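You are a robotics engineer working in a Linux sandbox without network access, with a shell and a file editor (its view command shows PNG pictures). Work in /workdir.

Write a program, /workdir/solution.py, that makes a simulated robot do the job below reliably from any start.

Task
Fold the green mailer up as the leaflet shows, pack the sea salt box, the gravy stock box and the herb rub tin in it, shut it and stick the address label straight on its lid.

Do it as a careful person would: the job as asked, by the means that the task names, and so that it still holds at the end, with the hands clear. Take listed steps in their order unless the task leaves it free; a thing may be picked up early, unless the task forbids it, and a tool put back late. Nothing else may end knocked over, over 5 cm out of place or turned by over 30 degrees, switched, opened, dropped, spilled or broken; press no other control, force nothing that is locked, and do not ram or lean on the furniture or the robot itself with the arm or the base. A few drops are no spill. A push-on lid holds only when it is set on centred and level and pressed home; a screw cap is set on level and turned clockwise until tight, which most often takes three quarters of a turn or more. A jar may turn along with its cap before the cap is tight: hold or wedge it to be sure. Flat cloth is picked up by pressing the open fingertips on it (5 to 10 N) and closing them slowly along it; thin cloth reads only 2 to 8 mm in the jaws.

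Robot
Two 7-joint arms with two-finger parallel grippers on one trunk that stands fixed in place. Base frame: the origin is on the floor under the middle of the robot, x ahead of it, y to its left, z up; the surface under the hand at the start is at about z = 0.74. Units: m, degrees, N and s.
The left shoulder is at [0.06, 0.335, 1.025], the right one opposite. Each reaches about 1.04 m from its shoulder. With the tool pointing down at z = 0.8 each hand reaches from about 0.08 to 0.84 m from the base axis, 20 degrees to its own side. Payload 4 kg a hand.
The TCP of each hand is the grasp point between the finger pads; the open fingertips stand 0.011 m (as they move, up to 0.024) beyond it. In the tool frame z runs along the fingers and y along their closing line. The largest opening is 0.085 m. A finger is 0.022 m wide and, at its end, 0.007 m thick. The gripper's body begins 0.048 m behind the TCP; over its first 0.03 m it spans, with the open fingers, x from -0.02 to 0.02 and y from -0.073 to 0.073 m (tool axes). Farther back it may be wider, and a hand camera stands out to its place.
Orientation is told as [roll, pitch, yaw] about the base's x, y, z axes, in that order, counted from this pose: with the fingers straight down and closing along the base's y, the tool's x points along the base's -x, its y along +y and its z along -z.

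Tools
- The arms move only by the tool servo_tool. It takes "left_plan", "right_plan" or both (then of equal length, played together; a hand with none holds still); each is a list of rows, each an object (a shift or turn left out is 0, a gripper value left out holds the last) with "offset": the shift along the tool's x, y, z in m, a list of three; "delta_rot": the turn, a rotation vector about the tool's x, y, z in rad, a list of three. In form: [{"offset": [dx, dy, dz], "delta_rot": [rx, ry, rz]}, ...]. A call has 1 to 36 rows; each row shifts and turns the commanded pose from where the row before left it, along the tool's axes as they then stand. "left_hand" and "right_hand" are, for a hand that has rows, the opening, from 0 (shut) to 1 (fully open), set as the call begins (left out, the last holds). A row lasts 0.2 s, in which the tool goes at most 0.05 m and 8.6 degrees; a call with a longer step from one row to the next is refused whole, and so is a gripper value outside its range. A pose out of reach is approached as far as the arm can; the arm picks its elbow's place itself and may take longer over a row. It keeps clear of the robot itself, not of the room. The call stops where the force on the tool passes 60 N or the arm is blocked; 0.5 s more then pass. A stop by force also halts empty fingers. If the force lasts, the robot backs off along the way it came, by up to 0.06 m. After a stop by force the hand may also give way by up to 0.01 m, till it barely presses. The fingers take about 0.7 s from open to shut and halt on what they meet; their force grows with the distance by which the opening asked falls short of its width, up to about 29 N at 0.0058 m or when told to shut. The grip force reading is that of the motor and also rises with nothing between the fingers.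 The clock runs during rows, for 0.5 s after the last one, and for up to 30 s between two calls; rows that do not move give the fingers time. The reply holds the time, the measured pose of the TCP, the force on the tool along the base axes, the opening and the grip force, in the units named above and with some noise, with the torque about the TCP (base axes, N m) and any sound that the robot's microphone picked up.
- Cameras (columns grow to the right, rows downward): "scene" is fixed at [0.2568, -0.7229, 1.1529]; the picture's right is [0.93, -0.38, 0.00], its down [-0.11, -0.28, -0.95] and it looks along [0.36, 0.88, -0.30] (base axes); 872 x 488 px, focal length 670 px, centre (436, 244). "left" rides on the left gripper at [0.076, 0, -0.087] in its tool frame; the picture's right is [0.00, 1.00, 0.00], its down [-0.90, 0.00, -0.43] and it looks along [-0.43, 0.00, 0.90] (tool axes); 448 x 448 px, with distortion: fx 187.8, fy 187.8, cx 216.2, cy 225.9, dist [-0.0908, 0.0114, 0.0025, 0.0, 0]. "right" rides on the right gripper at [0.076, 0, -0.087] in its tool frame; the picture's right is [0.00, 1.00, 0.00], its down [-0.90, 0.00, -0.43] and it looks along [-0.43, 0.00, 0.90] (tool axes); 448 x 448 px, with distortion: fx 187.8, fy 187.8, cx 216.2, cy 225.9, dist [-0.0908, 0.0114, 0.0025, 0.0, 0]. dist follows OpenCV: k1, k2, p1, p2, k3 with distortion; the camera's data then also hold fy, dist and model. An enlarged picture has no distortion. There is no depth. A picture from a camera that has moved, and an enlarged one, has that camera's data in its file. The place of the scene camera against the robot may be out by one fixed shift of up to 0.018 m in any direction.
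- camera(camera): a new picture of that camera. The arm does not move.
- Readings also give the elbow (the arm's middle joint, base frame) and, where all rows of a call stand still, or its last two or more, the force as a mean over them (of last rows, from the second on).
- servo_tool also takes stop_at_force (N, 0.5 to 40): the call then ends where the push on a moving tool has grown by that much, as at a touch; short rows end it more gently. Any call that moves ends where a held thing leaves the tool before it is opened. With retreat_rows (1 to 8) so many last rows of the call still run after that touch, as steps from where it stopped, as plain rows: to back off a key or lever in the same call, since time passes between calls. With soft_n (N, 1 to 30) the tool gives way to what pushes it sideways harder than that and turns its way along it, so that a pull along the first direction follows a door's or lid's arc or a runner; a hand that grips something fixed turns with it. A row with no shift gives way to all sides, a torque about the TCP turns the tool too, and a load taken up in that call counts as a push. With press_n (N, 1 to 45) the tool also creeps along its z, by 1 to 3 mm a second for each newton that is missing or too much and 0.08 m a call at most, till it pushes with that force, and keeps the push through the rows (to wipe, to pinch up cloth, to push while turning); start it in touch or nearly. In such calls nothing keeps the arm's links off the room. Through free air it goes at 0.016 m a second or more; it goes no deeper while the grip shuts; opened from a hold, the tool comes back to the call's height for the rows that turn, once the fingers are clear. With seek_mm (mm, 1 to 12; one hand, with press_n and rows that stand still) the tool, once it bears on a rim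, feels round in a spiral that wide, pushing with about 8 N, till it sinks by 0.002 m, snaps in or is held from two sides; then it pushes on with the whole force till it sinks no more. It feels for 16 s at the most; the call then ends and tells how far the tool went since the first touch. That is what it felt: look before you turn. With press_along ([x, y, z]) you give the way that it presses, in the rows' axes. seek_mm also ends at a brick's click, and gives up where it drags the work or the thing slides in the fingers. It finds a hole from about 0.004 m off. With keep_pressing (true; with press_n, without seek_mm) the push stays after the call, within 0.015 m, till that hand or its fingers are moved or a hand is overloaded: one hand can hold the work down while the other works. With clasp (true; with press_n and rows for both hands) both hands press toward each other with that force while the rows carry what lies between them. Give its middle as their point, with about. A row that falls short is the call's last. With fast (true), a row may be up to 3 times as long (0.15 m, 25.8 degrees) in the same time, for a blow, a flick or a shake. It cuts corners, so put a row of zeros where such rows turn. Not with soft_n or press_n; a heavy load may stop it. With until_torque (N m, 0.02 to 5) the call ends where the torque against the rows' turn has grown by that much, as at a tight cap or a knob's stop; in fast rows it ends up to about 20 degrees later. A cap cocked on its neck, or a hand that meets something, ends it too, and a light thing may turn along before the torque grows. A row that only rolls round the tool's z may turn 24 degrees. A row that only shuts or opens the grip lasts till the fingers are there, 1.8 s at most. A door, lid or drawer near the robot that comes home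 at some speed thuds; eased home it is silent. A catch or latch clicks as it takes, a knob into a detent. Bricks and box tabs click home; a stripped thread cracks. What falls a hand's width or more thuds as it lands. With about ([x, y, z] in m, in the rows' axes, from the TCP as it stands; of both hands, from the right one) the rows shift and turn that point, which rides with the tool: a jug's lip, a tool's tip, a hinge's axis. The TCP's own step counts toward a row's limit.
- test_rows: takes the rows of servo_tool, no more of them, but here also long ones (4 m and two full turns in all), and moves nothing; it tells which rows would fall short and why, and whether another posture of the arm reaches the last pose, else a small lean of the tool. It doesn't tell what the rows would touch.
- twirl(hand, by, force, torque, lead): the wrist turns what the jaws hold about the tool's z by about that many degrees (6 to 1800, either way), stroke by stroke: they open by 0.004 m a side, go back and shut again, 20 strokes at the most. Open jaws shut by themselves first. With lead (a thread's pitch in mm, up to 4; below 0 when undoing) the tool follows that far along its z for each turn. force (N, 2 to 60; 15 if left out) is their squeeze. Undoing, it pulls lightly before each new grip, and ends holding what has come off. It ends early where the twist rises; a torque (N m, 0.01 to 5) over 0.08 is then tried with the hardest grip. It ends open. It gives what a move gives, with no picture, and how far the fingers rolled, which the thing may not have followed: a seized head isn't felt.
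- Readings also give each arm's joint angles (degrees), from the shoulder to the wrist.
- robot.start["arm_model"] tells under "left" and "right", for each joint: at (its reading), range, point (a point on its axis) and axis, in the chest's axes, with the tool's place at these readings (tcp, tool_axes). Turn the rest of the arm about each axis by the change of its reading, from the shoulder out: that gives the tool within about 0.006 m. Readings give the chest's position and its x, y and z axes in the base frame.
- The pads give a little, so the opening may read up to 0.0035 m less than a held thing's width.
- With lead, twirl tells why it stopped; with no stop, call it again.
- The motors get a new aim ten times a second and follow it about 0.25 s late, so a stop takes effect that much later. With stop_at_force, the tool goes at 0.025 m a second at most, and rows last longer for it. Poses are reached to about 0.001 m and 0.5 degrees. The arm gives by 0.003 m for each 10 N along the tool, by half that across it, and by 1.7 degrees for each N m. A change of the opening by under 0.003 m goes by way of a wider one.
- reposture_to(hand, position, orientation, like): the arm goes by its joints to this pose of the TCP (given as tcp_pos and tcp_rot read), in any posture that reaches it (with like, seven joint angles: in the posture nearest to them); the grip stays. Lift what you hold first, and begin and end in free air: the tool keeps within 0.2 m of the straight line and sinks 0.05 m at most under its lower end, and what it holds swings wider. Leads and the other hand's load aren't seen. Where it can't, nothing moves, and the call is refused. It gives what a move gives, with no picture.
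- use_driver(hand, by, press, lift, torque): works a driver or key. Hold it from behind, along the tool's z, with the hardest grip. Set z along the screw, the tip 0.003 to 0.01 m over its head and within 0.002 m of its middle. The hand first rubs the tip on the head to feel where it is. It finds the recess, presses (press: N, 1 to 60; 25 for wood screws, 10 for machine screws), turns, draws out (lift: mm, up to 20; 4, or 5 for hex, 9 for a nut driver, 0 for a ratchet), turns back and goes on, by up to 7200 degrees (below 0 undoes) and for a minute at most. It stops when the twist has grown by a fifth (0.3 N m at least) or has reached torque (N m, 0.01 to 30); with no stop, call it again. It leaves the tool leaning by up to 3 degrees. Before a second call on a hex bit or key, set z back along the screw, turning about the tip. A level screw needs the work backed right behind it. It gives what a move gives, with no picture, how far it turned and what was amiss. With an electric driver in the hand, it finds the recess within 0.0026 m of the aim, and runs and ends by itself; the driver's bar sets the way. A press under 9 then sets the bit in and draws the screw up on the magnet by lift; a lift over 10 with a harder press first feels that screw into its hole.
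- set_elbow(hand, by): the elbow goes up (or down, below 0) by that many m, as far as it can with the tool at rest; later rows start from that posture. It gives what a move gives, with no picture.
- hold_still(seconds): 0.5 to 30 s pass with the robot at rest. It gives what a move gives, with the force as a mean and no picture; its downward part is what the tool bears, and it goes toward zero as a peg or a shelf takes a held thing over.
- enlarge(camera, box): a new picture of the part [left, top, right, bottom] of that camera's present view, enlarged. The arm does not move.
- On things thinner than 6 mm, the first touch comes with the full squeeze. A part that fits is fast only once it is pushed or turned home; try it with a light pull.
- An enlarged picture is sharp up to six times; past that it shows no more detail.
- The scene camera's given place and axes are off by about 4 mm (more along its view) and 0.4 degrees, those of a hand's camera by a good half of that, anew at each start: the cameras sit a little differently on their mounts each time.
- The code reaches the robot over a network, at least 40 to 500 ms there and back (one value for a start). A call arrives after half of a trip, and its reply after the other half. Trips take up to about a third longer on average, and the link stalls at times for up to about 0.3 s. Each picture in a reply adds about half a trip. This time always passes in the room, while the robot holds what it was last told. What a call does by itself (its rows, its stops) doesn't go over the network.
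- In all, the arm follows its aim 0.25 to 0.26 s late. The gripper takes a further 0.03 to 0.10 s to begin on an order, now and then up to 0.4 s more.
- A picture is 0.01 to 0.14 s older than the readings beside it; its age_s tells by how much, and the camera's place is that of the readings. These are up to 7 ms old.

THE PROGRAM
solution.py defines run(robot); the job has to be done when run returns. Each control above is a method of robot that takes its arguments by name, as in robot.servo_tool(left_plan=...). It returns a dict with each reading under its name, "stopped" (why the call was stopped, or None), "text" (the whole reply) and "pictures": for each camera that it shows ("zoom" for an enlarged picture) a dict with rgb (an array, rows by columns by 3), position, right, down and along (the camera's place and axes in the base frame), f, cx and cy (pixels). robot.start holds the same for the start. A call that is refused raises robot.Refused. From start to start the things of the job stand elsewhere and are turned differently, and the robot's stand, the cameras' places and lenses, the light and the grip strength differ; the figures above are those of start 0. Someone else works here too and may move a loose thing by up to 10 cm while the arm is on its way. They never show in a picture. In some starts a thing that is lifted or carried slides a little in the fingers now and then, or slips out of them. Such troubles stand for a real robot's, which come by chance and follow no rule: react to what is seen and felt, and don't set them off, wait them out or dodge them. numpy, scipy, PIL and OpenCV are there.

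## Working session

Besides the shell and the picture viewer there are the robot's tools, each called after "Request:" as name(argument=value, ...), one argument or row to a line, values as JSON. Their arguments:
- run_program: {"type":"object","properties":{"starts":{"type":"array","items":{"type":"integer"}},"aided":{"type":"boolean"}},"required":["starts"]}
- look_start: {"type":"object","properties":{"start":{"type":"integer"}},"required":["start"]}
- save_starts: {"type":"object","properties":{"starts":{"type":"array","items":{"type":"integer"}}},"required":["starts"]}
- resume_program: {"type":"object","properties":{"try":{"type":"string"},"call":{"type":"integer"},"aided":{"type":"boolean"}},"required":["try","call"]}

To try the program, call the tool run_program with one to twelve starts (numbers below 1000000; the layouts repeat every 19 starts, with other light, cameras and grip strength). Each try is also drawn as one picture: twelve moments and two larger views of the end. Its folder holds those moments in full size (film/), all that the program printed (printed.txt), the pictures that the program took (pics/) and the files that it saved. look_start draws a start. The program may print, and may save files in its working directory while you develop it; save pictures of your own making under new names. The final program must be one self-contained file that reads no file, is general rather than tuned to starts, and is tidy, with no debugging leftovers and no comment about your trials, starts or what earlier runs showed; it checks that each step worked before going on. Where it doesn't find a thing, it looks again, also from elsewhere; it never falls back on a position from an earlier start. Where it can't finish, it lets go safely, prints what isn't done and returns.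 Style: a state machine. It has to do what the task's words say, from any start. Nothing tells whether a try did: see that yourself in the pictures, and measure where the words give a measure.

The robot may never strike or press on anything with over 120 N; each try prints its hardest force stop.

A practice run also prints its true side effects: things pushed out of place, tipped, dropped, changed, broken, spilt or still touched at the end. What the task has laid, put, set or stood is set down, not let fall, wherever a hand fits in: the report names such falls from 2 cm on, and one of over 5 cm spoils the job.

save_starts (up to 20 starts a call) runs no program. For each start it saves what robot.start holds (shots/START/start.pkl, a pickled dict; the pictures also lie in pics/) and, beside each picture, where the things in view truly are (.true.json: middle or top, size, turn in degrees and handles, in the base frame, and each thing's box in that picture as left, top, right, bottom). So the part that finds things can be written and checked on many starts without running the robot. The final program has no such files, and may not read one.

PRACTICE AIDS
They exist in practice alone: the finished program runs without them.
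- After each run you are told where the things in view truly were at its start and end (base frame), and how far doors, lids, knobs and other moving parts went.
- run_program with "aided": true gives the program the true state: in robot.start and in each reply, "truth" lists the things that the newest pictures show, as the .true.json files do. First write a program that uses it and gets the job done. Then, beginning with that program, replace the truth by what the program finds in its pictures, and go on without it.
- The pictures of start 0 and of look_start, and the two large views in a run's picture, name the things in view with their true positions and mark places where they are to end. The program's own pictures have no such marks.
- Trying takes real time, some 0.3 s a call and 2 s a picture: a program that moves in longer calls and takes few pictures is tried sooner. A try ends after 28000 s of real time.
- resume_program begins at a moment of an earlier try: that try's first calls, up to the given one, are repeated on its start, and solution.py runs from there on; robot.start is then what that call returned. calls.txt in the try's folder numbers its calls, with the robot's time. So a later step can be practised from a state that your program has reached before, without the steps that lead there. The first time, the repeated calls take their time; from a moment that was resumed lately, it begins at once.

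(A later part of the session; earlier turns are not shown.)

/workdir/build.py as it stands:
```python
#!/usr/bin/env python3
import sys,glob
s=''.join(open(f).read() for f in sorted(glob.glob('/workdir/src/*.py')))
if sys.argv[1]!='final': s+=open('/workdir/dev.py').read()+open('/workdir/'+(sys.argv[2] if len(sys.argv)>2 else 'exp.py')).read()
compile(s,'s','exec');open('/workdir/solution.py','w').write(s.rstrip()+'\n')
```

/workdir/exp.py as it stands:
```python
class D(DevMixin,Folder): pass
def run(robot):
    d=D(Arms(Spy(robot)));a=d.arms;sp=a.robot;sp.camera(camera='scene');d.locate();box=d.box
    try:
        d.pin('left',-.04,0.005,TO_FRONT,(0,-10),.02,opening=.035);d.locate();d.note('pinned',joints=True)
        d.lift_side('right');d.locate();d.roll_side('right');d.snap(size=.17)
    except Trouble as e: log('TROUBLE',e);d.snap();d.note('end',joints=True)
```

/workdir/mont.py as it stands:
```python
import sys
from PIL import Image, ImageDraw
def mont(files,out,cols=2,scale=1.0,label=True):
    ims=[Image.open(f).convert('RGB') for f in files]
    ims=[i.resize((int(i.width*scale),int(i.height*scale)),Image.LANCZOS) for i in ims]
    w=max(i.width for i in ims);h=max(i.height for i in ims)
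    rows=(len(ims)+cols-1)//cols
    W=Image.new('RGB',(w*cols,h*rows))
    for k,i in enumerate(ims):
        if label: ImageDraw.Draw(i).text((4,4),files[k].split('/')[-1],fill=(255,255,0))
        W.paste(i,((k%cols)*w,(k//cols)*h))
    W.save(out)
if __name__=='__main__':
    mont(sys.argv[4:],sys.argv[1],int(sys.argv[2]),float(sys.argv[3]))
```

```bash
cd /workdir && ls && wc -l src/*.py dev.py exp.py build.py
```

```text
__pycache__
build.py
dev.py
exp.py
geo0.py
last.sh
lay.py
lib.py
m0.png
m1.png
mont.py
ortho.py
pics
runs
shots
solution.py
src
start0
   50 src/a_head.py
  192 src/b_arms.py
   35 src/c_box.py
  248 src/f_fold.py
   40 dev.py
    7 exp.py
    5 build.py
  577 total
```

```bash
cd /workdir && cat src/a_head.py src/b_arms.py src/c_box.py
```

```text
"""Fold the green mailer, pack the three goods in it, shut it and label it.

Lengths are in m and angles in degrees. The mailer's own frame has its origin on the table
under the middle of its floor, u to its right, v toward its lid and w up.
"""
from collections import namedtuple

import cv2
import numpy as np
from scipy.spatial.transform import Rotation

HANDS = ("left", "right")
OTHER = {"left": "right", "right": "left"}
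SIDE = {"left": -1, "right": 1}


class Trouble(Exception):
    """A step did not work."""


def vec(*values):
    return np.array(values, float)


def cos(angle):
    return np.cos(np.radians(angle))


def sin(angle):
    return np.sin(np.radians(angle))


def turn(axis, angle):
    """The rotation matrix for a turn about a unit axis."""
    return Rotation.from_rotvec(np.radians(angle) * np.asarray(axis, float)).as_matrix()


def turn_z(angle):
    return np.array([[cos(angle), -sin(angle), 0], [sin(angle), cos(angle), 0], [0, 0, 1]])


def wrap(angle, period=360):
    return (angle + period / 2) % period - period / 2


def sweep(first, last, step):
    """Even steps from first to last, both included."""
    return np.linspace(first, last, max(1, int(np.ceil(abs(last - first) / step))) + 1)


# ---------------------------------------------------------------------------- the arms

FULL_OPENING = 0.085
PAD_HALF_WIDTH = 0.011
PAD_THICKNESS = 0.0065
FINGERS_DOWN = np.diag([-1.0, 1.0, -1.0])
MAX_YAW = 25        # the wrists turn through the 360 degrees below this
SHOULDER = {"left": vec(0.06, 0.335, 1.025), "right": vec(0.06, -0.335, 1.025)}
WRIST_TO_TCP = 0.3095
WRIST_REACH = 0.71

# The tool's point `tip` is to be at `point`, with the hand turned by `yaw` about the vertical
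# and its wrist leaning toward the level vector `lean`, by that many degrees.
Aim = namedtuple("Aim", "point yaw lean tip")


def finger_reach(opening):
    """How far the fingertips stand beyond the TCP."""
    return np.sqrt(0.05715 ** 2 - (opening / 2 - 0.0054) ** 2) - 0.0329


def fingertips(opening=0.0, x=0.0, y=0.0):
    return vec(x, y, finger_reach(opening))


def lean_matrix(lean):
    return Rotation.from_rotvec(np.radians([-lean[1], lean[0], 0])).as_matrix()


def pose_of(aim):
    axes = lean_matrix(aim.lean) @ turn_z(aim.yaw) @ FINGERS_DOWN
    return aim.point - axes @ aim.tip, axes


def within_reach(hand, aim):
    """The aim, with the wrist leaned toward its shoulder where the arm would be too short."""
    for _ in range(12):
        place, axes = pose_of(aim)
        back = SHOULDER[hand] - (place - WRIST_TO_TCP * axes[:, 2])
        excess = np.linalg.norm(back) - WRIST_REACH
        if excess < 1e-5:
            break
        aim = aim._replace(lean=aim.lean + back[:2] / np.linalg.norm(back[:2]) * min(8, 160 * excess))
    return aim


def wrist_yaw(yaw):
    return MAX_YAW - (MAX_YAW - yaw) % 360


def aim_of(pose, tip):
    place, axes = pose
    up = -axes[:, 2]
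    level = np.hypot(up[0], up[1])
    lean = up[:2] * np.degrees(np.arctan2(level, up[2])) / max(level, 1e-9)
    spin = lean_matrix(lean).T @ axes @ FINGERS_DOWN
    return Aim(place + axes @ tip, wrist_yaw(np.degrees(np.arctan2(spin[1, 0], spin[0, 0]))), lean, tip)


def blend(first, last, share):
    return Aim(*(a + (b - a) * share for a, b in zip(first, last)))


def gap_between(first, last):
    """The distance and the angle between two poses."""
    angle = np.degrees(Rotation.from_matrix(first[1].T @ last[1]).magnitude())
    return np.linalg.norm(last[0] - first[0]), angle


class Arms:
    """Moves the hands through absolute aims and keeps the newest readings."""

    def __init__(self, robot):
        self.robot = robot
        self.reading = robot.start
        self.commanded = {hand: self.pose(hand) for hand in HANDS}

    def pose(self, hand):
        angles = self.reading[hand + "_tcp_rot"]
        axes = Rotation.from_euler("xyz", angles, degrees=True).as_matrix() @ FINGERS_DOWN
        return vec(*self.reading[hand + "_tcp_pos"]), axes

    def force(self, hand):
        return vec(*self.reading[hand + "_wrist_force"])

    def opening(self, hand):
        return self.reading[hand + "_opening"]

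    def tip(self, hand, tip=None):
        """Where a point of the tool is; by default the middle of the fingertips."""
        place, axes = self.pose(hand)
        return place + axes @ (fingertips(self.opening(hand)) if tip is None else tip)

    def aim(self, hand, tip=None):
        """The hand's present aim."""
        return aim_of(self.commanded[hand], fingertips(self.opening(hand)) if tip is None else tip)

    def move(self, paths, grips=None, step=0.04, **options):
        """Take each hand through its list of aims; tells whether a touch ended the move."""
        rows = self._rows(paths, step)
        left_over = len(next(iter(rows.values())))
        while left_over:
            part = {hand: poses[-left_over:][:36] for hand, poses in rows.items()}
            done, touched = self._send(part, grips or {}, options)
            if touched:
                return True
            left_over -= done
        return False

    def go(self, hand, *aims, grip=None, **options):
        return self.move({hand: aims}, None if grip is None else {hand: grip}, **options)

    def stay(self, hand, rows=3, grip=None, **options):
        """Rows that stand still: time for the fingers, and a mean force."""
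        return self.go(hand, *[self.aim(hand)] * rows, grip=grip, **options)

    def shift(self, hand, by, **options):
        aim = self.aim(hand)
        return self.go(hand, aim._replace(point=aim.point + by), **options)

    def settle(self, hand):
        """In free air, take up the steady part of the arm's error."""
        place, axes = self.commanded[hand]
        self.commanded[hand] = place + 0.7 * (self.pose(hand)[0] - place), axes

    def press(self, hand, force, along=(0, 0, -1), rows=5, keep=True):
        """Creep until the hand pushes with that force, and keep pushing."""
        along = (self.commanded[hand][1].T @ vec(*along)).tolist()
        self.stay(hand, rows, press_n=force, press_along=along, **({"keep_pressing": True} if keep else {}))

    def _rows(self, paths, step):
        """The pose after each row. Hands with equally many aims pass them together."""
        legs = {}
        for hand, aims in paths.items():
            last = self.aim(hand, aims[0].tip)
            if abs(last.yaw - aims[0].yaw) > 350:
                last = last._replace(yaw=aims[0].yaw + wrap(last.yaw - aims[0].yaw))
            legs[hand] = []
            for aim in aims:
                aim = within_reach(hand, aim)
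                probes = [pose_of(blend(last, aim, share)) for share in np.linspace(0, 1, 7)]
                length, angle = 6 * np.max([gap_between(*pair) for pair in zip(probes, probes[1:])], 0)
                legs[hand].append((last, aim, max(1, int(np.ceil(max(length / step, angle / 8))))))
                last = aim
        if len({len(leg) for leg in legs.values()}) == 1:
            counts = np.max([[count for _, _, count in leg] for leg in legs.values()], 0)
            legs = {hand: [(a, b, n) for (a, b, _), n in zip(leg, counts)] for hand, leg in legs.items()}
        rows = {hand: [pose_of(blend(a, b, k / n)) for a, b, n in leg for k in range(1, n + 1)]
                for hand, leg in legs.items()}
        longest = max(map(len, rows.values()))
        return {hand: poses + poses[-1:] * (longest - len(poses)) for hand, poses in rows.items()}

    def _send(self, rows, grips, options):
        """One call; tells how many rows are done and whether a touch ended it."""
        call = dict(options)
        for hand, poses in rows.items():
            place, axes = self.commanded[hand]
            call[hand + "_plan"] = plan = []
            for next_place, next_axes in poses:
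                offset = axes.T @ (next_place - place)
                spin = Rotation.from_matrix(axes.T @ next_axes).as_rotvec()
                offset *= min(1, 0.0499 / max(np.linalg.norm(offset), 1e-9))
                spin *= min(1, 0.1495 / max(np.linalg.norm(spin), 1e-9))
                plan.append({"offset": offset.round(6).tolist(), "delta_rot": spin.round(6).tolist()})
                place, axes = place + axes @ offset, axes @ Rotation.from_rotvec(spin).as_matrix()
            self.commanded[hand] = place, axes
            if hand in grips:
                call[hand + "_hand"] = float(np.clip(grips[hand] / FULL_OPENING, 0, 1))
        self.reading = self.robot.servo_tool(**call)
        stopped = self.reading["stopped"] or ""
        short = "out of reach" in self.reading["text"]
        wanted = dict(self.commanded)
        for hand in HANDS if stopped else rows if short or "press_n" in options else ():
            self.commanded[hand] = self.pose(hand)
            distance, angle = gap_between(wanted[hand], self.commanded[hand])
            if short and not stopped and (distance > 0.012 or angle > 5):
                raise Trouble(f"the {hand} hand could not reach its aim")
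        count = len(next(iter(rows.values())))
        if not stopped:
            return count, False
        touched = "as much as was asked" in stopped
        if not touched and "left the tool" not in stopped:
            raise Trouble("the arm was stopped: " + stopped)
        gaps = [[gap_between(pose, self.pose(hand)) for pose in poses] for hand, poses in rows.items()]
        done = int(np.argmin((np.array(gaps) @ [1, 0.002]).sum(0)))
        for hand in HANDS:
            # A stop also relaxes the hand that holds the work down.
            if hand not in rows and gap_between(wanted[hand], self.commanded[hand])[0] > 0.003:
                self._send({hand: [wanted[hand]] * 2}, {}, {})
        return done, touched


# ---------------------------------------------------------------------------- the mailer

CARD = 0.003
HINGE_W = CARD / 2
HALF_LENGTH = 0.0983        # to the creases of the side walls
HALF_WIDTH = 0.059          # to the creases of the front and back walls
WALL = 0.073
EAR_HINGE, EAR = 0.095, 0.056
WALL_TOP, INNER_WALL, TAB = 0.0068, 0.072, 0.003
LID, TUCK = 0.115, 0.066
WING_HINGE, WING = 0.087, 0.066


class Frame:
    """A place on the table with a turn about the vertical."""

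    def __init__(self, x, y, z, yaw):
        self.origin, self.yaw, self.axes = vec(x, y, z), yaw, turn_z(yaw)

    def to_base(self, point):
        return self.origin + np.asarray(point, float) @ self.axes.T

    def to_local(self, point):
        return (np.asarray(point, float) - self.origin) @ self.axes

    def aim(self, point, camera, lean=(0, 0), tip=None):
        """An aim in this frame; `camera` is the direction in which the hand's camera stands out."""
        return Aim(self.to_base(point), wrist_yaw(self.yaw + camera + 180), self.axes[:2, :2] @ vec(*lean),
                   fingertips() if tip is None else tip)


TO_RIGHT, TO_BACK, TO_LEFT, TO_FRONT = 0, 90, 180, 270
OUTWARD = {"left": TO_LEFT, "right": TO_RIGHT}
```

```bash
cd /workdir && cat src/f_fold.py dev.py exp.py build.py last.sh
```

```text
# ---------------------------------------------------------------------------- folding

class Crease:
    """A crease of the floor: where a point of the panel beyond it is when that is folded up."""

    def __init__(self, u, v):
        self.middle = vec(u, v, HINGE_W)
        self.outward = vec(np.sign(u), np.sign(v), 0)

    def swing(self, point, angle):
        """Where a point of the flat card goes."""
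        axis = np.cross(self.outward, vec(0, 0, 1))
        return self.middle + turn(axis, angle) @ (vec(*point) - self.middle)

    def angle_of(self, point):
        """The fold at which the panel's outer face passes through a point."""
        out, up = (point - self.middle) @ self.outward, point[2] - HINGE_W
        return np.degrees(np.arctan2(up, out) + np.arcsin(HINGE_W / np.hypot(out, up)))


BACK, FRONT = Crease(0, HALF_WIDTH), Crease(0, -HALF_WIDTH)
WING_EDGE = vec(0.089, 0.240, 0), vec(0.153, 0.219, 0)


def heading(direction):
    return np.degrees(np.arctan2(direction[1], direction[0]))


class Folder:
    def __init__(self, arms):
        self.arms = arms

    def travel(self, aims, height, grips=None):
        """Up to a clear height, across, and down to each hand's aim."""
        paths = {}
        for hand, aim in aims.items():
            now = self.arms.aim(hand, aim.tip)
            top = self.box.origin[2] + height
            paths[hand] = [now._replace(point=vec(*now.point[:2], max(top, now.point[2]))),
                           aim._replace(point=vec(*aim.point[:2], max(top, aim.point[2]))), aim]
        if grips:
            self.arms.move({hand: path[:1] for hand, path in paths.items()},
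                           {hand: self.arms.opening(hand) + 0.003 for hand in paths})
            paths = {hand: path[1:] for hand, path in paths.items()}
        self.arms.move(paths, grips)
        for hand in aims:
            self.arms.settle(hand)

    def pin(self, hand, u, v, camera, lean, height, force=22, opening=0.06):
        """Hold the flat card down with the fingertips."""
        arms = self.arms
        aim = self.box.aim((u, v, CARD + 0.006), camera, lean)
        up = pose_of(aim)[1][2]
        lowest = vec(-PAD_HALF_WIDTH * np.sign(up[0].round(3)), -(opening / 2 + PAD_THICKNESS) * np.sign(up[1].round(3)), 0)
        self.travel({hand: aim._replace(tip=fingertips(opening) + lowest)}, height, {hand: opening})
        arms.shift(hand, vec(0, 0, -0.012), step=0.005)
        for _ in range(3):
            missing = force - arms.force(hand)[2]
            if missing < 3:
                return
            arms.shift(hand, vec(0, 0, -missing / 3000), step=0.005)
        raise Trouble("the card could not be held down")

    def catch_edge(self, hand, crease, first, second, tilt, height, squeeze=0.004):
        """Raise a flat edge a little by friction, then dip both fingers in behind it.

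        `first` and `second` are the fingers' places on the edge. Returns the hand's aim as a
        function of the fold, the squeeze on the edge, the lean and the lag of the second finger.
        """
        span = np.linalg.norm(second - first)
        along = (second - first) / span
        normal = np.cross(vec(0, 0, 1), along)
        order = np.sign(normal @ crease.outward)
        normal *= order
        opening = span - PAD_THICKNESS
        dip = span * sin(tilt)

        def at(angle, squeeze, lean, lag, depth=dip, finger=0):
            tip = fingertips(opening, -PAD_HALF_WIDTH, order * (finger - 0.5) * span) - vec(0, 0, depth)
            point = crease.swing((first, second)[finger] - normal * squeeze, angle) - vec(0, 0, 0.0005)
            return self.box.aim(point, heading(normal) + order * np.degrees(lag / span), along[:2] * lean, tip)

        low = np.degrees((dip + 0.007) / ((second - crease.middle) @ crease.outward))
        self.travel({hand: at(0, -0.008, -1, 0.004, -0.005)}, height, {hand: opening})
        self.arms.go(hand, at(0, -0.007, -1, 0.004, 0.0017), at(0, squeeze, -1, 0.004, 0.0017), step=0.004)
        self.note("pushed")
        self.arms.go(hand, at(0, squeeze, -1, 0.004, 0), at(low, squeeze, -1, 0.004, 0), at(low, squeeze, tilt, 0.004, 0),
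                     at(low + 1, squeeze, tilt, -0.004, finger=1), at(low + 1, squeeze, 0, -0.005, finger=1),
                     at(low + 2, squeeze, 0, 0), step=0.008)
        self.note("handed")
        return at

    def lift_back(self):
        """Crease the back wall: catch the far edge of the right wing and swing it upright."""
        arms = self.arms
        near, far = WING_EDGE
        at = self.catch_edge("right", BACK, near + 0.15 * (far - near), near + 0.6 * (far - near), 25, 0.06)

        def rising(a, squeeze):
            return at(a, squeeze, np.interp(a, [15, 45], [0, 25]), np.interp(a, [10, 20], [0, 0.003]))

        arms.go("right", *[rising(a, np.interp(a, [30, 60], [0.004, 0.002])) for a in sweep(12, 96, 4)], step=0.015)
        self.note("raised")
        arms.go("right", *[rising(a, -0.001) for a in sweep(96, 32, 8)], step=0.025, grip=arms.opening("right") + 0.003)
        self.note("released")

    def before_front(self, a, radius, depth, lean):
        point = FRONT.swing((0.055, -HALF_WIDTH - radius, 0), a)
        return self.box.aim(point, TO_FRONT, (15, -lean), fingertips(0, -PAD_HALF_WIDTH) - vec(0, 0, depth))

    def behind_back(self, a, u, radius, lean):
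        point = BACK.swing((u, HALF_WIDTH + radius, 0), a)
        return self.box.aim(point, TO_BACK, (lean, 0), fingertips(0, -PAD_HALF_WIDTH))

    def go_round(self, hand, v, camera, grip=0.0):
        """Take a hand round its own side of the mailer, to the front or to the back."""
        box, side = self.box, SIDE[hand]
        now = self.arms.aim(hand, fingertips())
        u0, v0, w0 = box.to_local(now.point)
        out = now._replace(point=box.to_base((max(0.23, side * u0) * side, v0, max(w0, 0.11))))
        self.arms.go(hand, now._replace(point=box.to_base((u0, v0, max(w0, 0.05)))), out,
                     box.aim((side * 0.23, v, 0.11), camera), grip=grip)

    def lift_front(self):
        """Crease the front wall, whose edge stands out over the table's."""
        arms, at = self.arms, self.before_front
        self.go_round("right", -0.12, TO_FRONT)
        self.travel({"right": at(0, WALL + 0.008, 0.012, 20)}, 0.05)
        arms.go("right", at(0, WALL - 0.004, 0.012, 20), step=0.004)
        arms.go("right", *[at(a, WALL - np.interp(a, [15, 40], [0.004, 0.001]), 0.012, 20) for a in sweep(5, 75, 5)], step=0.008)
        self.note("raised")
        arms.go("right", *[at(a, WALL + 0.002, 0.012, 20) for a in sweep(75, 22, 10)], step=0.015)
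        self.note("released")

    def set_front(self):
        at = self.before_front
        self.arms.go("right", *[at(a, WALL, 0.012, np.interp(a, [40, 100], [20, 5])) for a in sweep(22, 90, 6)], step=0.015)
        self.overfold("right", FRONT, lambda a: at(a, 0.064, 0, 5), 92)
        self.arms.shift("right", self.box.axes @ vec(0, -0.07, 0.02), step=0.02)
        self.note("set")

    def set_back(self):
        arms, box = self.arms, self.box
        self.go_round("right", 0.2, TO_BACK)
        tip = fingertips(0, -PAD_HALF_WIDTH) - vec(0, 0, 0.018)

        def on_wing(a, clear=0.0):
            return box.aim(BACK.swing((0.106, 0.234 + clear, 0), a), TO_BACK - 18, (27, -6), tip)

        arms.go("right", on_wing(22, 0.03), on_wing(25, 0.004), *[on_wing(a, -0.001) for a in sweep(30, 92, 5)], step=0.02)
        self.note("again")
        at = self.behind_back
        arms.go("right", at(97, 0.09, 0.155, 20), at(106, 0.05, 0.15, 10), at(112, 0.02, 0.11, 0), at(116, 0.02, 0.065, 0), step=0.02)
        self.overfold("right", BACK, lambda a: at(a, 0.02, 0.065, 0), 116)
        arms.shift("right", box.axes @ vec(0.02, 0.14, 0.01), step=0.02)
        self.note("set")

    def overfold(self, hand, crease, behind, start, goal=155):
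        """Press a wall far past upright, so that it springs back to about upright, and let it up."""
        arms = self.arms
        asked = start
        for _ in range(8):
            reached = crease.angle_of(self.box.to_local(arms.tip(hand, behind(asked).tip)))
            if reached > goal - 1 or np.linalg.norm(arms.force(hand)) > 27:
                break
            last, asked = asked, goal if asked < goal else asked + min(goal + 2 - reached, 6)
            arms.go(hand, *[behind(a) for a in sweep(last, asked, 4)[1:]], step=0.01)
            self.note(f"a{asked:.0f}", [hand])
        arms.stay(hand, 10)
        self.note("dwelt", [hand])
        arms.go(hand, *[behind(a) for a in sweep(asked, 108, 8)], step=0.015)

    def raise_walls(self):
        self.pin("left", -0.05, -0.028, TO_LEFT, (-20, 0), 0.1, opening=0.04)
        self.lift_back()
        self.pin("left", -0.05, 0.005, TO_LEFT, (-20, 0), 0.02, opening=0.04)
        self.locate()
        self.lift_front()
        self.pin("left", -0.218, 0, TO_LEFT, (-25, 0), 0.1, force=26, opening=0.075)
        self.locate()
        self.set_front()
        self.locate()
        self.set_back()

    def fold_ear(self, hand, end):
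        """Push an ear in, low down, till it nearly lies on its wall; `end` is 1 at the back, -1 in front."""
        box, side = self.box, SIDE[hand]
        radius = 0.046 if end > 0 else 0.042

        def at(a, radius=radius, w=0.016):
            normal = vec(sin(a), cos(a))
            gap = HINGE_W + np.abs(normal) @ (0.0045, PAD_HALF_WIDTH)
            u, v = vec(EAR_HINGE, HALF_WIDTH + 0.002) + radius * vec(cos(a), -sin(a)) + gap * normal
            return box.aim((side * u, end * v, w), TO_FRONT, (side * 48, end * np.interp(a, [-30, 0, 90, 170], [10, 0, 0, -16])))

        start = at(-45)
        self.arms.go(hand, start._replace(point=start.point + box.axes @ vec(side * 0.06, 0, 0.07)),
                     start._replace(point=start.point + box.axes @ vec(side * 0.03, 0, 0.01)), start)
        last = -45
        for top in (0, 45, 90, 130, 170):
            self.arms.go(hand, *[at(a) for a in sweep(last, top, 12)[1:]], step=0.012)
            self.note(f"ear{top}", [hand])
            last = top
            if top in (0, 170): self.snap(size=.17)
        self.arms.go(hand, *[at(a) for a in sweep(170, 80, 15)], step=0.015)
        self.arms.shift(hand, box.axes @ vec(side * 0.08, 0, 0.05))
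        self.note("folded", [hand])

    def lift_side(self, hand):
        """Crease a side wall: catch its free edge and swing it up against the ears."""
        arms, side = self.arms, SIDE[hand]
        crease, end = Crease(side * HALF_LENGTH, 0), HALF_LENGTH + WALL + WALL_TOP + INNER_WALL
        at = self.catch_edge(hand, crease, vec(side * end, 0, 0), vec(side * (end + TAB), -0.031, 0), 25, 0.06)
        last = 10
        for top in (20, 40, 60, 80, 100, 115):
            arms.go(hand, *[at(a, np.interp(a, [30, 60, 100], [0.004, 0.003, 0.006]), 0, 0) for a in sweep(last, top, 4)[1:]], step=0.015)
            self.note(f"a{top}", [hand])
            last = top
        self.snap(size=.17)
        arms.go(hand, *[at(a, 0.0, 0, 0) for a in sweep(115, 35, 8)], step=0.025, grip=arms.opening(hand) + 0.003)
        self.note("released", [hand])

    def roll_side(self, hand):
        """Roll the inner wall over the ears with one finger while the other keeps the outer wall up."""
        arms, box, side = self.arms, self.box, SIDE[hand]

        def at(u, w, lean, opening):
            """The tip of the inner finger's pad at that place."""
            return box.aim((side * u, -0.004, w), TO_FRONT, (side * lean, 0), fingertips(opening, y=side * opening / 2))

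        wide = 0.064
        arms.go(hand, at(0.26, 0.1, 25, wide), grip=wide)
        arms.go(hand, at(0.2, 0.095, 25, wide), at(0.15, 0.105, 25, wide), at(0.105, 0.118, 22, wide), step=0.015)
        self.note("up", [hand])
        arms.go(hand, at(0.08, 0.112, 20, wide), at(0.062, 0.098, 20, wide), step=0.01)
        self.note("150", [hand])
        arms.go(hand, at(0.054, 0.078, 20, wide), step=0.01)
        self.note("180", [hand]);self.snap(size=.17)
        for u, w, lean in ((0.054, 0.074, 20), (0.056, 0.056, 14), (0.063, 0.044, 9), (0.072, 0.038, 5), (0.08, 0.036, 2)):
            opening = (0.102 - u) / cos(lean)
            arms.go(hand, *[at(u, w, lean, opening)] * 2, grip=opening, step=0.008)
            self.note(f"{u} {w}", [hand])
        self.snap(size=.17)
        arms.go(hand, *[at(0.089, 0.036, 0, 0.011)] * 5, grip=0.0)
        self.note("squeezed", [hand]);self.snap(size=.17)
        arms.stay(hand, 3, grip=0.03)
        arms.shift(hand, vec(0, 0, 0.06))
        self.note("done", [hand])
# ---- dev shim
import builtins,time
np.set_printoptions(precision=4,suppress=True,linewidth=220)
_log=open('log.txt','w')
def log(*a): builtins.print(*a,file=_log,flush=True)
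SHORT={'back wall':'B','front wall':'F','lid':'L','tuck flap':'T','left back ear':'lbe','left front ear':'lfe','right back ear':'rbe','right front ear':'rfe','left outer wall':'lo','left wall top':'lt','left inner wall':'li','right outer wall':'ro','right wall top':'rt','right inner wall':'ri','left lid wing':'lw','right lid wing':'rw'}
LOOK=True
class Spy:
    def __init__(s,robot): s.r=robot;s.start=robot.start;s.Refused=robot.Refused;s.T={};s.fresh=set();s.n=0;s.see(robot.start);s.sc=(robot.start.get('pictures') or {}).get('scene')
    def see(s,r):
        if r.get('truth'): s.fresh=set()
        for t in r.get('truth') or []:
            n=t['name'].replace('green mailer ','');s.T[n]=t;s.fresh.add(n)
    def __getattr__(s,name):
        def f(**kw):
            r=getattr(s.r,name)(**kw);s.see(r);s.n+=1
            if name not in('camera','enlarge'):
                extra=[l for l in r['text'].split('\n') if not l.startswith(('clock','left_','right_','chest','left joints allow','right joints allow','truth')) and 'as much as was asked' not in l]
                if extra: log('   >>',s.n,' | '.join(extra)[:260])
            return r
        return f
class DevMixin:
    def locate(s,*a,**k):
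        if s.arms.robot.n: s.arms.robot.camera(camera='scene')
        m=s.arms.robot.T['green mailer'];s.box=Frame(m['centre'][0],m['centre'][1],.74,m['yaw'])
    def note(s,tag,hands=HANDS,joints=False):
        sp=s.arms.robot
        if LOOK: sp.camera(camera='scene')
        m=sp.T.get('green mailer');out=[f"{tag} #{sp.n} t{s.arms.reading['clock']:.0f}"]
        for h in hands:
            out.append(f"{h[0]}{(s.box.to_local(s.arms.tip(h))*1e3).round().astype(int).tolist()} F{(s.arms.force(h)@s.box.axes).round(1).tolist()} o{s.arms.opening(h)*1e3:.0f}".replace(', ',','))
            if joints: out.append(str(np.round(s.arms.reading[h+'_joint angles']).astype(int).tolist()).replace(' ',''))
        if m: out.append(f"box{(s.box.to_local(m['centre'])*1e3).round().astype(int).tolist()} y{m['yaw']-s.box.yaw:.0f} t{m['tilt']}".replace(', ',','))
        out.append(' '.join(f"{v}{'=' if k in sp.fresh else '~'}{sp.T[k]['now']:.0f}" for k,v in SHORT.items() if k in sp.T and abs(sp.T[k]['now'])>1.5))
        log(*out)
    def snap(s,P=(0,0,.06),size=.25):
        sp=s.arms.robot
        if sp.sc is None: sp.sc=sp.camera(camera='scene')['pictures']['scene']
        c=sp.sc;d=s.box.to_base(P)-c['position'];z=d@c['along'];u=c['f']*(d@c['right'])/z+c['cx'];v=c['f']*(d@c['down'])/z+c['cy'];w=size*c['f']/z;h=w*488/872
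        sp.enlarge(camera='scene',box=[int(max(0,u-w)),int(max(0,v-h)),int(min(872,u+w)),int(min(488,v+h))])
class D(DevMixin,Folder): pass
def run(robot):
    d=D(Arms(Spy(robot)));a=d.arms;sp=a.robot;sp.camera(camera='scene');d.locate();box=d.box
    try:
        d.pin('left',-.04,0.005,TO_FRONT,(0,-10),.02,opening=.035);d.locate();d.note('pinned',joints=True)
        d.lift_side('right');d.locate();d.roll_side('right');d.snap(size=.17)
    except Trouble as e: log('TROUBLE',e);d.snap();d.note('end',joints=True)
#!/usr/bin/env python3
import sys,glob
s=''.join(open(f).read() for f in sorted(glob.glob('/workdir/src/*.py')))
if sys.argv[1]!='final': s+=open('/workdir/dev.py').read()+open('/workdir/'+(sys.argv[2] if len(sys.argv)>2 else 'exp.py')).read()
compile(s,'s','exec');open('/workdir/solution.py','w').write(s.rstrip()+'\n')
#!/bin/bash
# usage: last.sh cols scale [n] [pattern] -> prints log, montage m0.png of pictures of last run
d=$(ls -d runs/* | tail -1); echo $d; grep -v '^pose' $d/log.txt | cut -c1-330; rm -f m0.png
f=$(ls $d/pics/*.png | grep -v '/000_' | grep -E "${4:-zoom}" | tail -${3:-100})
[ -n "$f" ] && python3 mont.py m0.png ${1:-2} ${2:-1} $f
date +%T
```

```bash
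cd /workdir && ls runs | tail -5 && ./last.sh 2 1 && ls runs/033*/ runs/033*/pics | head -40; ls pics; cat shots/4/pics/*scene.true.json | head -c 5000
```

```text
029_start4
030_start4
031_start4
032_start4
033_start4
runs/033_start4
pinned #7 t164 l[-38,14,4] F[-2.4,-4.6,27.8] o36 [78,61,66,106,-67,52,-166] r[196,-21,66] F[0.5,0.5,-0.3] o0 [-59,99,-98,114,64,63,133] box[0,0,1] y0 t0 B=79 F=73 lbe=-29 lfe=-16 rbe=86 rfe=86
pushed #11 t175 l[-38,14,4] F[-2.2,-4.7,27.8] o36 r[263,-12,0] F[6.2,0.1,5.2] o25 box[0,0,1] y0 t0 B=79 F=73 lbe=-29 lfe=-16 rbe=86 rfe~86
handed #13 t180 l[-38,14,4] F[-1.8,-4.6,27.4] o36 r[259,-15,11] F[4.3,-0.9,-0.1] o25 box[0,0,1] y0 t0 B=79 F=73 lbe=-29 lfe=-16 rbe=86 rfe~86 ro=4 rt=6 ri=6
a20 #15 t181 r[251,-16,36] F[3.9,-1.4,0.6] o25 box[0,0,1] y0 t0 B=79 F=73 lbe=-29 lfe=-16 rbe=86 rfe~86 ro=10 rt=10 ri=10
a40 #17 t183 r[225,-15,83] F[1.0,1.1,1.7] o25 box[0,0,1] y0 t0 B=79 F=73 lbe=-29 lfe=-16 rbe=86 rfe~86 ro=30 rt=11 ri=11
a60 #19 t184 r[186,-14,117] F[1.8,0.4,0.9] o25 box[0,0,1] y0 t0 B=79 F=73 lbe=-29 lfe=-16 rbe~86 rfe=86 ro=51 rt=10 ri=9
a80 #21 t186 r[139,-15,134] F[0.5,-0.0,0.7] o25 box[0,0,1] y0 t0 B=79 F=73 lbe=-29 lfe=-16 rbe~86 rfe=86 ro=72 rt=9 ri=8
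a100 #23 t188 r[88,-17,132] F[0.6,-0.0,1.1] o25 box[0,0,1] y0 t0 B=79 F=73 lbe=-29 lfe=-16 rbe=94 rfe=93 ro=91 rt=12 ri=10
   >> 24 right hand out of reach, approached as far as the arm can: row 4 (row 4: the arm would meet the other arm; short by 0.007 m and 0.0 degrees)
a115 #25 t189 r[56,-16,124] F[1.1,1.7,0.4] o26 box[0,0,1] y0 t0 B=79 F=73 lbe=-29 lfe=-16 rbe~94 rfe=100 ro=93 rt=31 ri=14
   >> 27 right hand out of reach, approached as far as the arm can: row 1 (row 1: the arm would meet the other arm; short by 0.008 m and 1.0 degrees)
TROUBLE the right hand could not reach its aim
end #29 t191 l[-38,15,4] F[-2.4,-2.9,27.0] o36 [78,61,66,106,-67,52,-166] r[57,-17,125] F[0.9,-0.2,0.9] o29 [24,32,-18,96,12,54,-128] box[0,0,1] y0 t0 B=79 F=73 lbe=-29 lfe=-16 rbe~94 rfe=100 ro=93 rt=31 ri=13
17:26:24
runs/033_start4/:
calls.txt
film
film.png
log.txt
pics
printed.txt
solution.py

runs/033_start4/pics:
136_scene.json
136_scene.png
137_scene.json
137_scene.png
138_scene.json
138_scene.png
142_scene.json
142_scene.png
143_scene.json
143_scene.png
148_scene.json
148_scene.png
150_scene.json
150_scene.png
152_scene.json
152_scene.png
154_scene.json
154_scene.png
156_scene.json
156_scene.png
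158_scene.json
158_scene.png
160_scene.json
160_scene.png
162_scene.json
162_scene.png
163_zoom.json
163_zoom.png
165_zoom.json
165_zoom.png
{"time_s": 0.0, "things": [{"name": "green mailer", "centre": [0.52, 0.013, 0.741], "size": [0.196, 0.118, 0.003], "yaw": -88.0, "tilt": 0, "foot_top_z": [0.74, 0.743], "box": [429, 261, 545, 328]}, {"name": "sea salt box", "centre": [0.458, 0.334, 0.749], "size": [0.07, 0.046, 0.018], "yaw": -66.0, "tilt": 0, "foot_top_z": [0.74, 0.758], "box": [394, 383, 442, 436]}, {"name": "green mailer inside", "top": [0.524, 0.013, 0.743], "size": [0.152, 0.091], "yaw": -88.0}, {"name": "gravy stock box", "centre": [0.584, 0.317, 0.748], "size": [0.075, 0.04, 0.017], "yaw": -162.0, "tilt": 0, "foot_top_z": [0.74, 0.757], "box": [305, 353, 373, 388]}, {"name": "herb rub tin", "centre": [0.677, 0.42, 0.749], "size": [0.052, 0.052, 0.018], "yaw": -176.0, "tilt": 0, "foot_top_z": [0.74, 0.758], "box": [200, 372, 247, 410]}, {"name": "address label", "centre": [0.627, -0.317, 0.815], "size": [0.092, 0.092, 0.0], "yaw": -104.0, "tilt": 0, "foot_top_z": [0.814, 0.816], "box": [482, 176, 543, 195]}, {"name": "green mailer right wall top", "centre": [0.527, -0.162, 0.741], "moves": "turns", "axis": [-1.0, -0.04, 0.0], "pivot": [0.527, -0.158, 0.741], "now": 0.0, "shut_open": [90.0, 0.0], "box": [498, 246, 557, 259]}, {"name": "green mailer right outer wall", "centre": [0.526, -0.122, 0.741], "moves": "turns", "axis": [-1.0, -0.04, 0.0], "pivot": [0.524, -0.085, 0.741], "now": -0.0, "shut_open": [90.0, 0.0], "box": [481, 247, 558, 275]}, {"name": "green mailer right inner wall", "centre": [0.529, -0.201, 0.741], "handles": [[0.53, -0.229, 0.741]], "moves": "turns", "axis": [-1.0, -0.04, 0.0], "pivot": [0.528, -0.165, 0.741], "now": 0.0, "shut_open": [90.0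, 0.0], "box": [500, 234, 567, 257]}, {"name": "green mailer right front ear", "centre": [0.431, -0.112, 0.741], "handles": [[0.436, -0.133, 0.741]], "moves": "turns", "axis": [-1.0, -0.04, 0.0], "pivot": [0.428, -0.086, 0.741], "now": -0.0, "shut_open": [90.0, 0.0], "box": [546, 264, 589, 284]}, {"name": "green mailer right back ear", "centre": [0.619, -0.104, 0.741], "handles": [[0.616, -0.125, 0.741]], "moves": "turns", "axis": [-1.0, -0.04, 0.0], "pivot": [0.62, -0.078, 0.741], "now": 0.0, "shut_open": [90.0, 0.0], "box": [445, 246, 489, 262]}, {"name": "label feeder", "centre": [0.663, -0.326, 0.777], "size": [0.12, 0.118, 0.075], "yaw": -104.0, "tilt": 0, "foot_top_z": [0.74, 0.815], "box": [459, 171, 535, 227]}, {"name": "green mailer front wall", "centre": [0.425, 0.009, 0.741], "moves": "turns", "axis": [-0.04, 1.0, 0.0], "pivot": [0.461, 0.01, 0.741], "now": -0.0, "shut_open": [90.0, 0.0], "box": [502, 275, 586, 339]}, {"name": "green mailer back wall", "centre": [0.616, 0.017, 0.741], "moves": "turns", "axis": [0.04, -1.0, 0.0], "pivot": [0.579, 0.015, 0.741], "now": -0.0, "shut_open": [90.0, 0.0], "box": [388, 255, 479, 308]}, {"name": "green mailer right lid wing", "centre": [0.714, -0.093, 0.741], "handles": [[0.726, -0.122, 0.741]], "moves": "turns", "axis": [-1.0, -0.04, 0.0], "pivot": [0.711, -0.066, 0.741], "now": 0.0, "shut_open": [90.0, 0.0], "box": [391, 236, 442, 256]}, {"name": "green mailer left inner wall", "centre": [0.511, 0.227, 0.741], "handles": [[0.51, 0.255, 0.741]], "moves": "turns", "axis": [1.0, 0.04, 0.0], "pivot": [0.512, 0.191, 0.741], "now": 0.0, "shut_open": [90.0, 0.0], "box": [378, 333, 477, 382]}]}
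```

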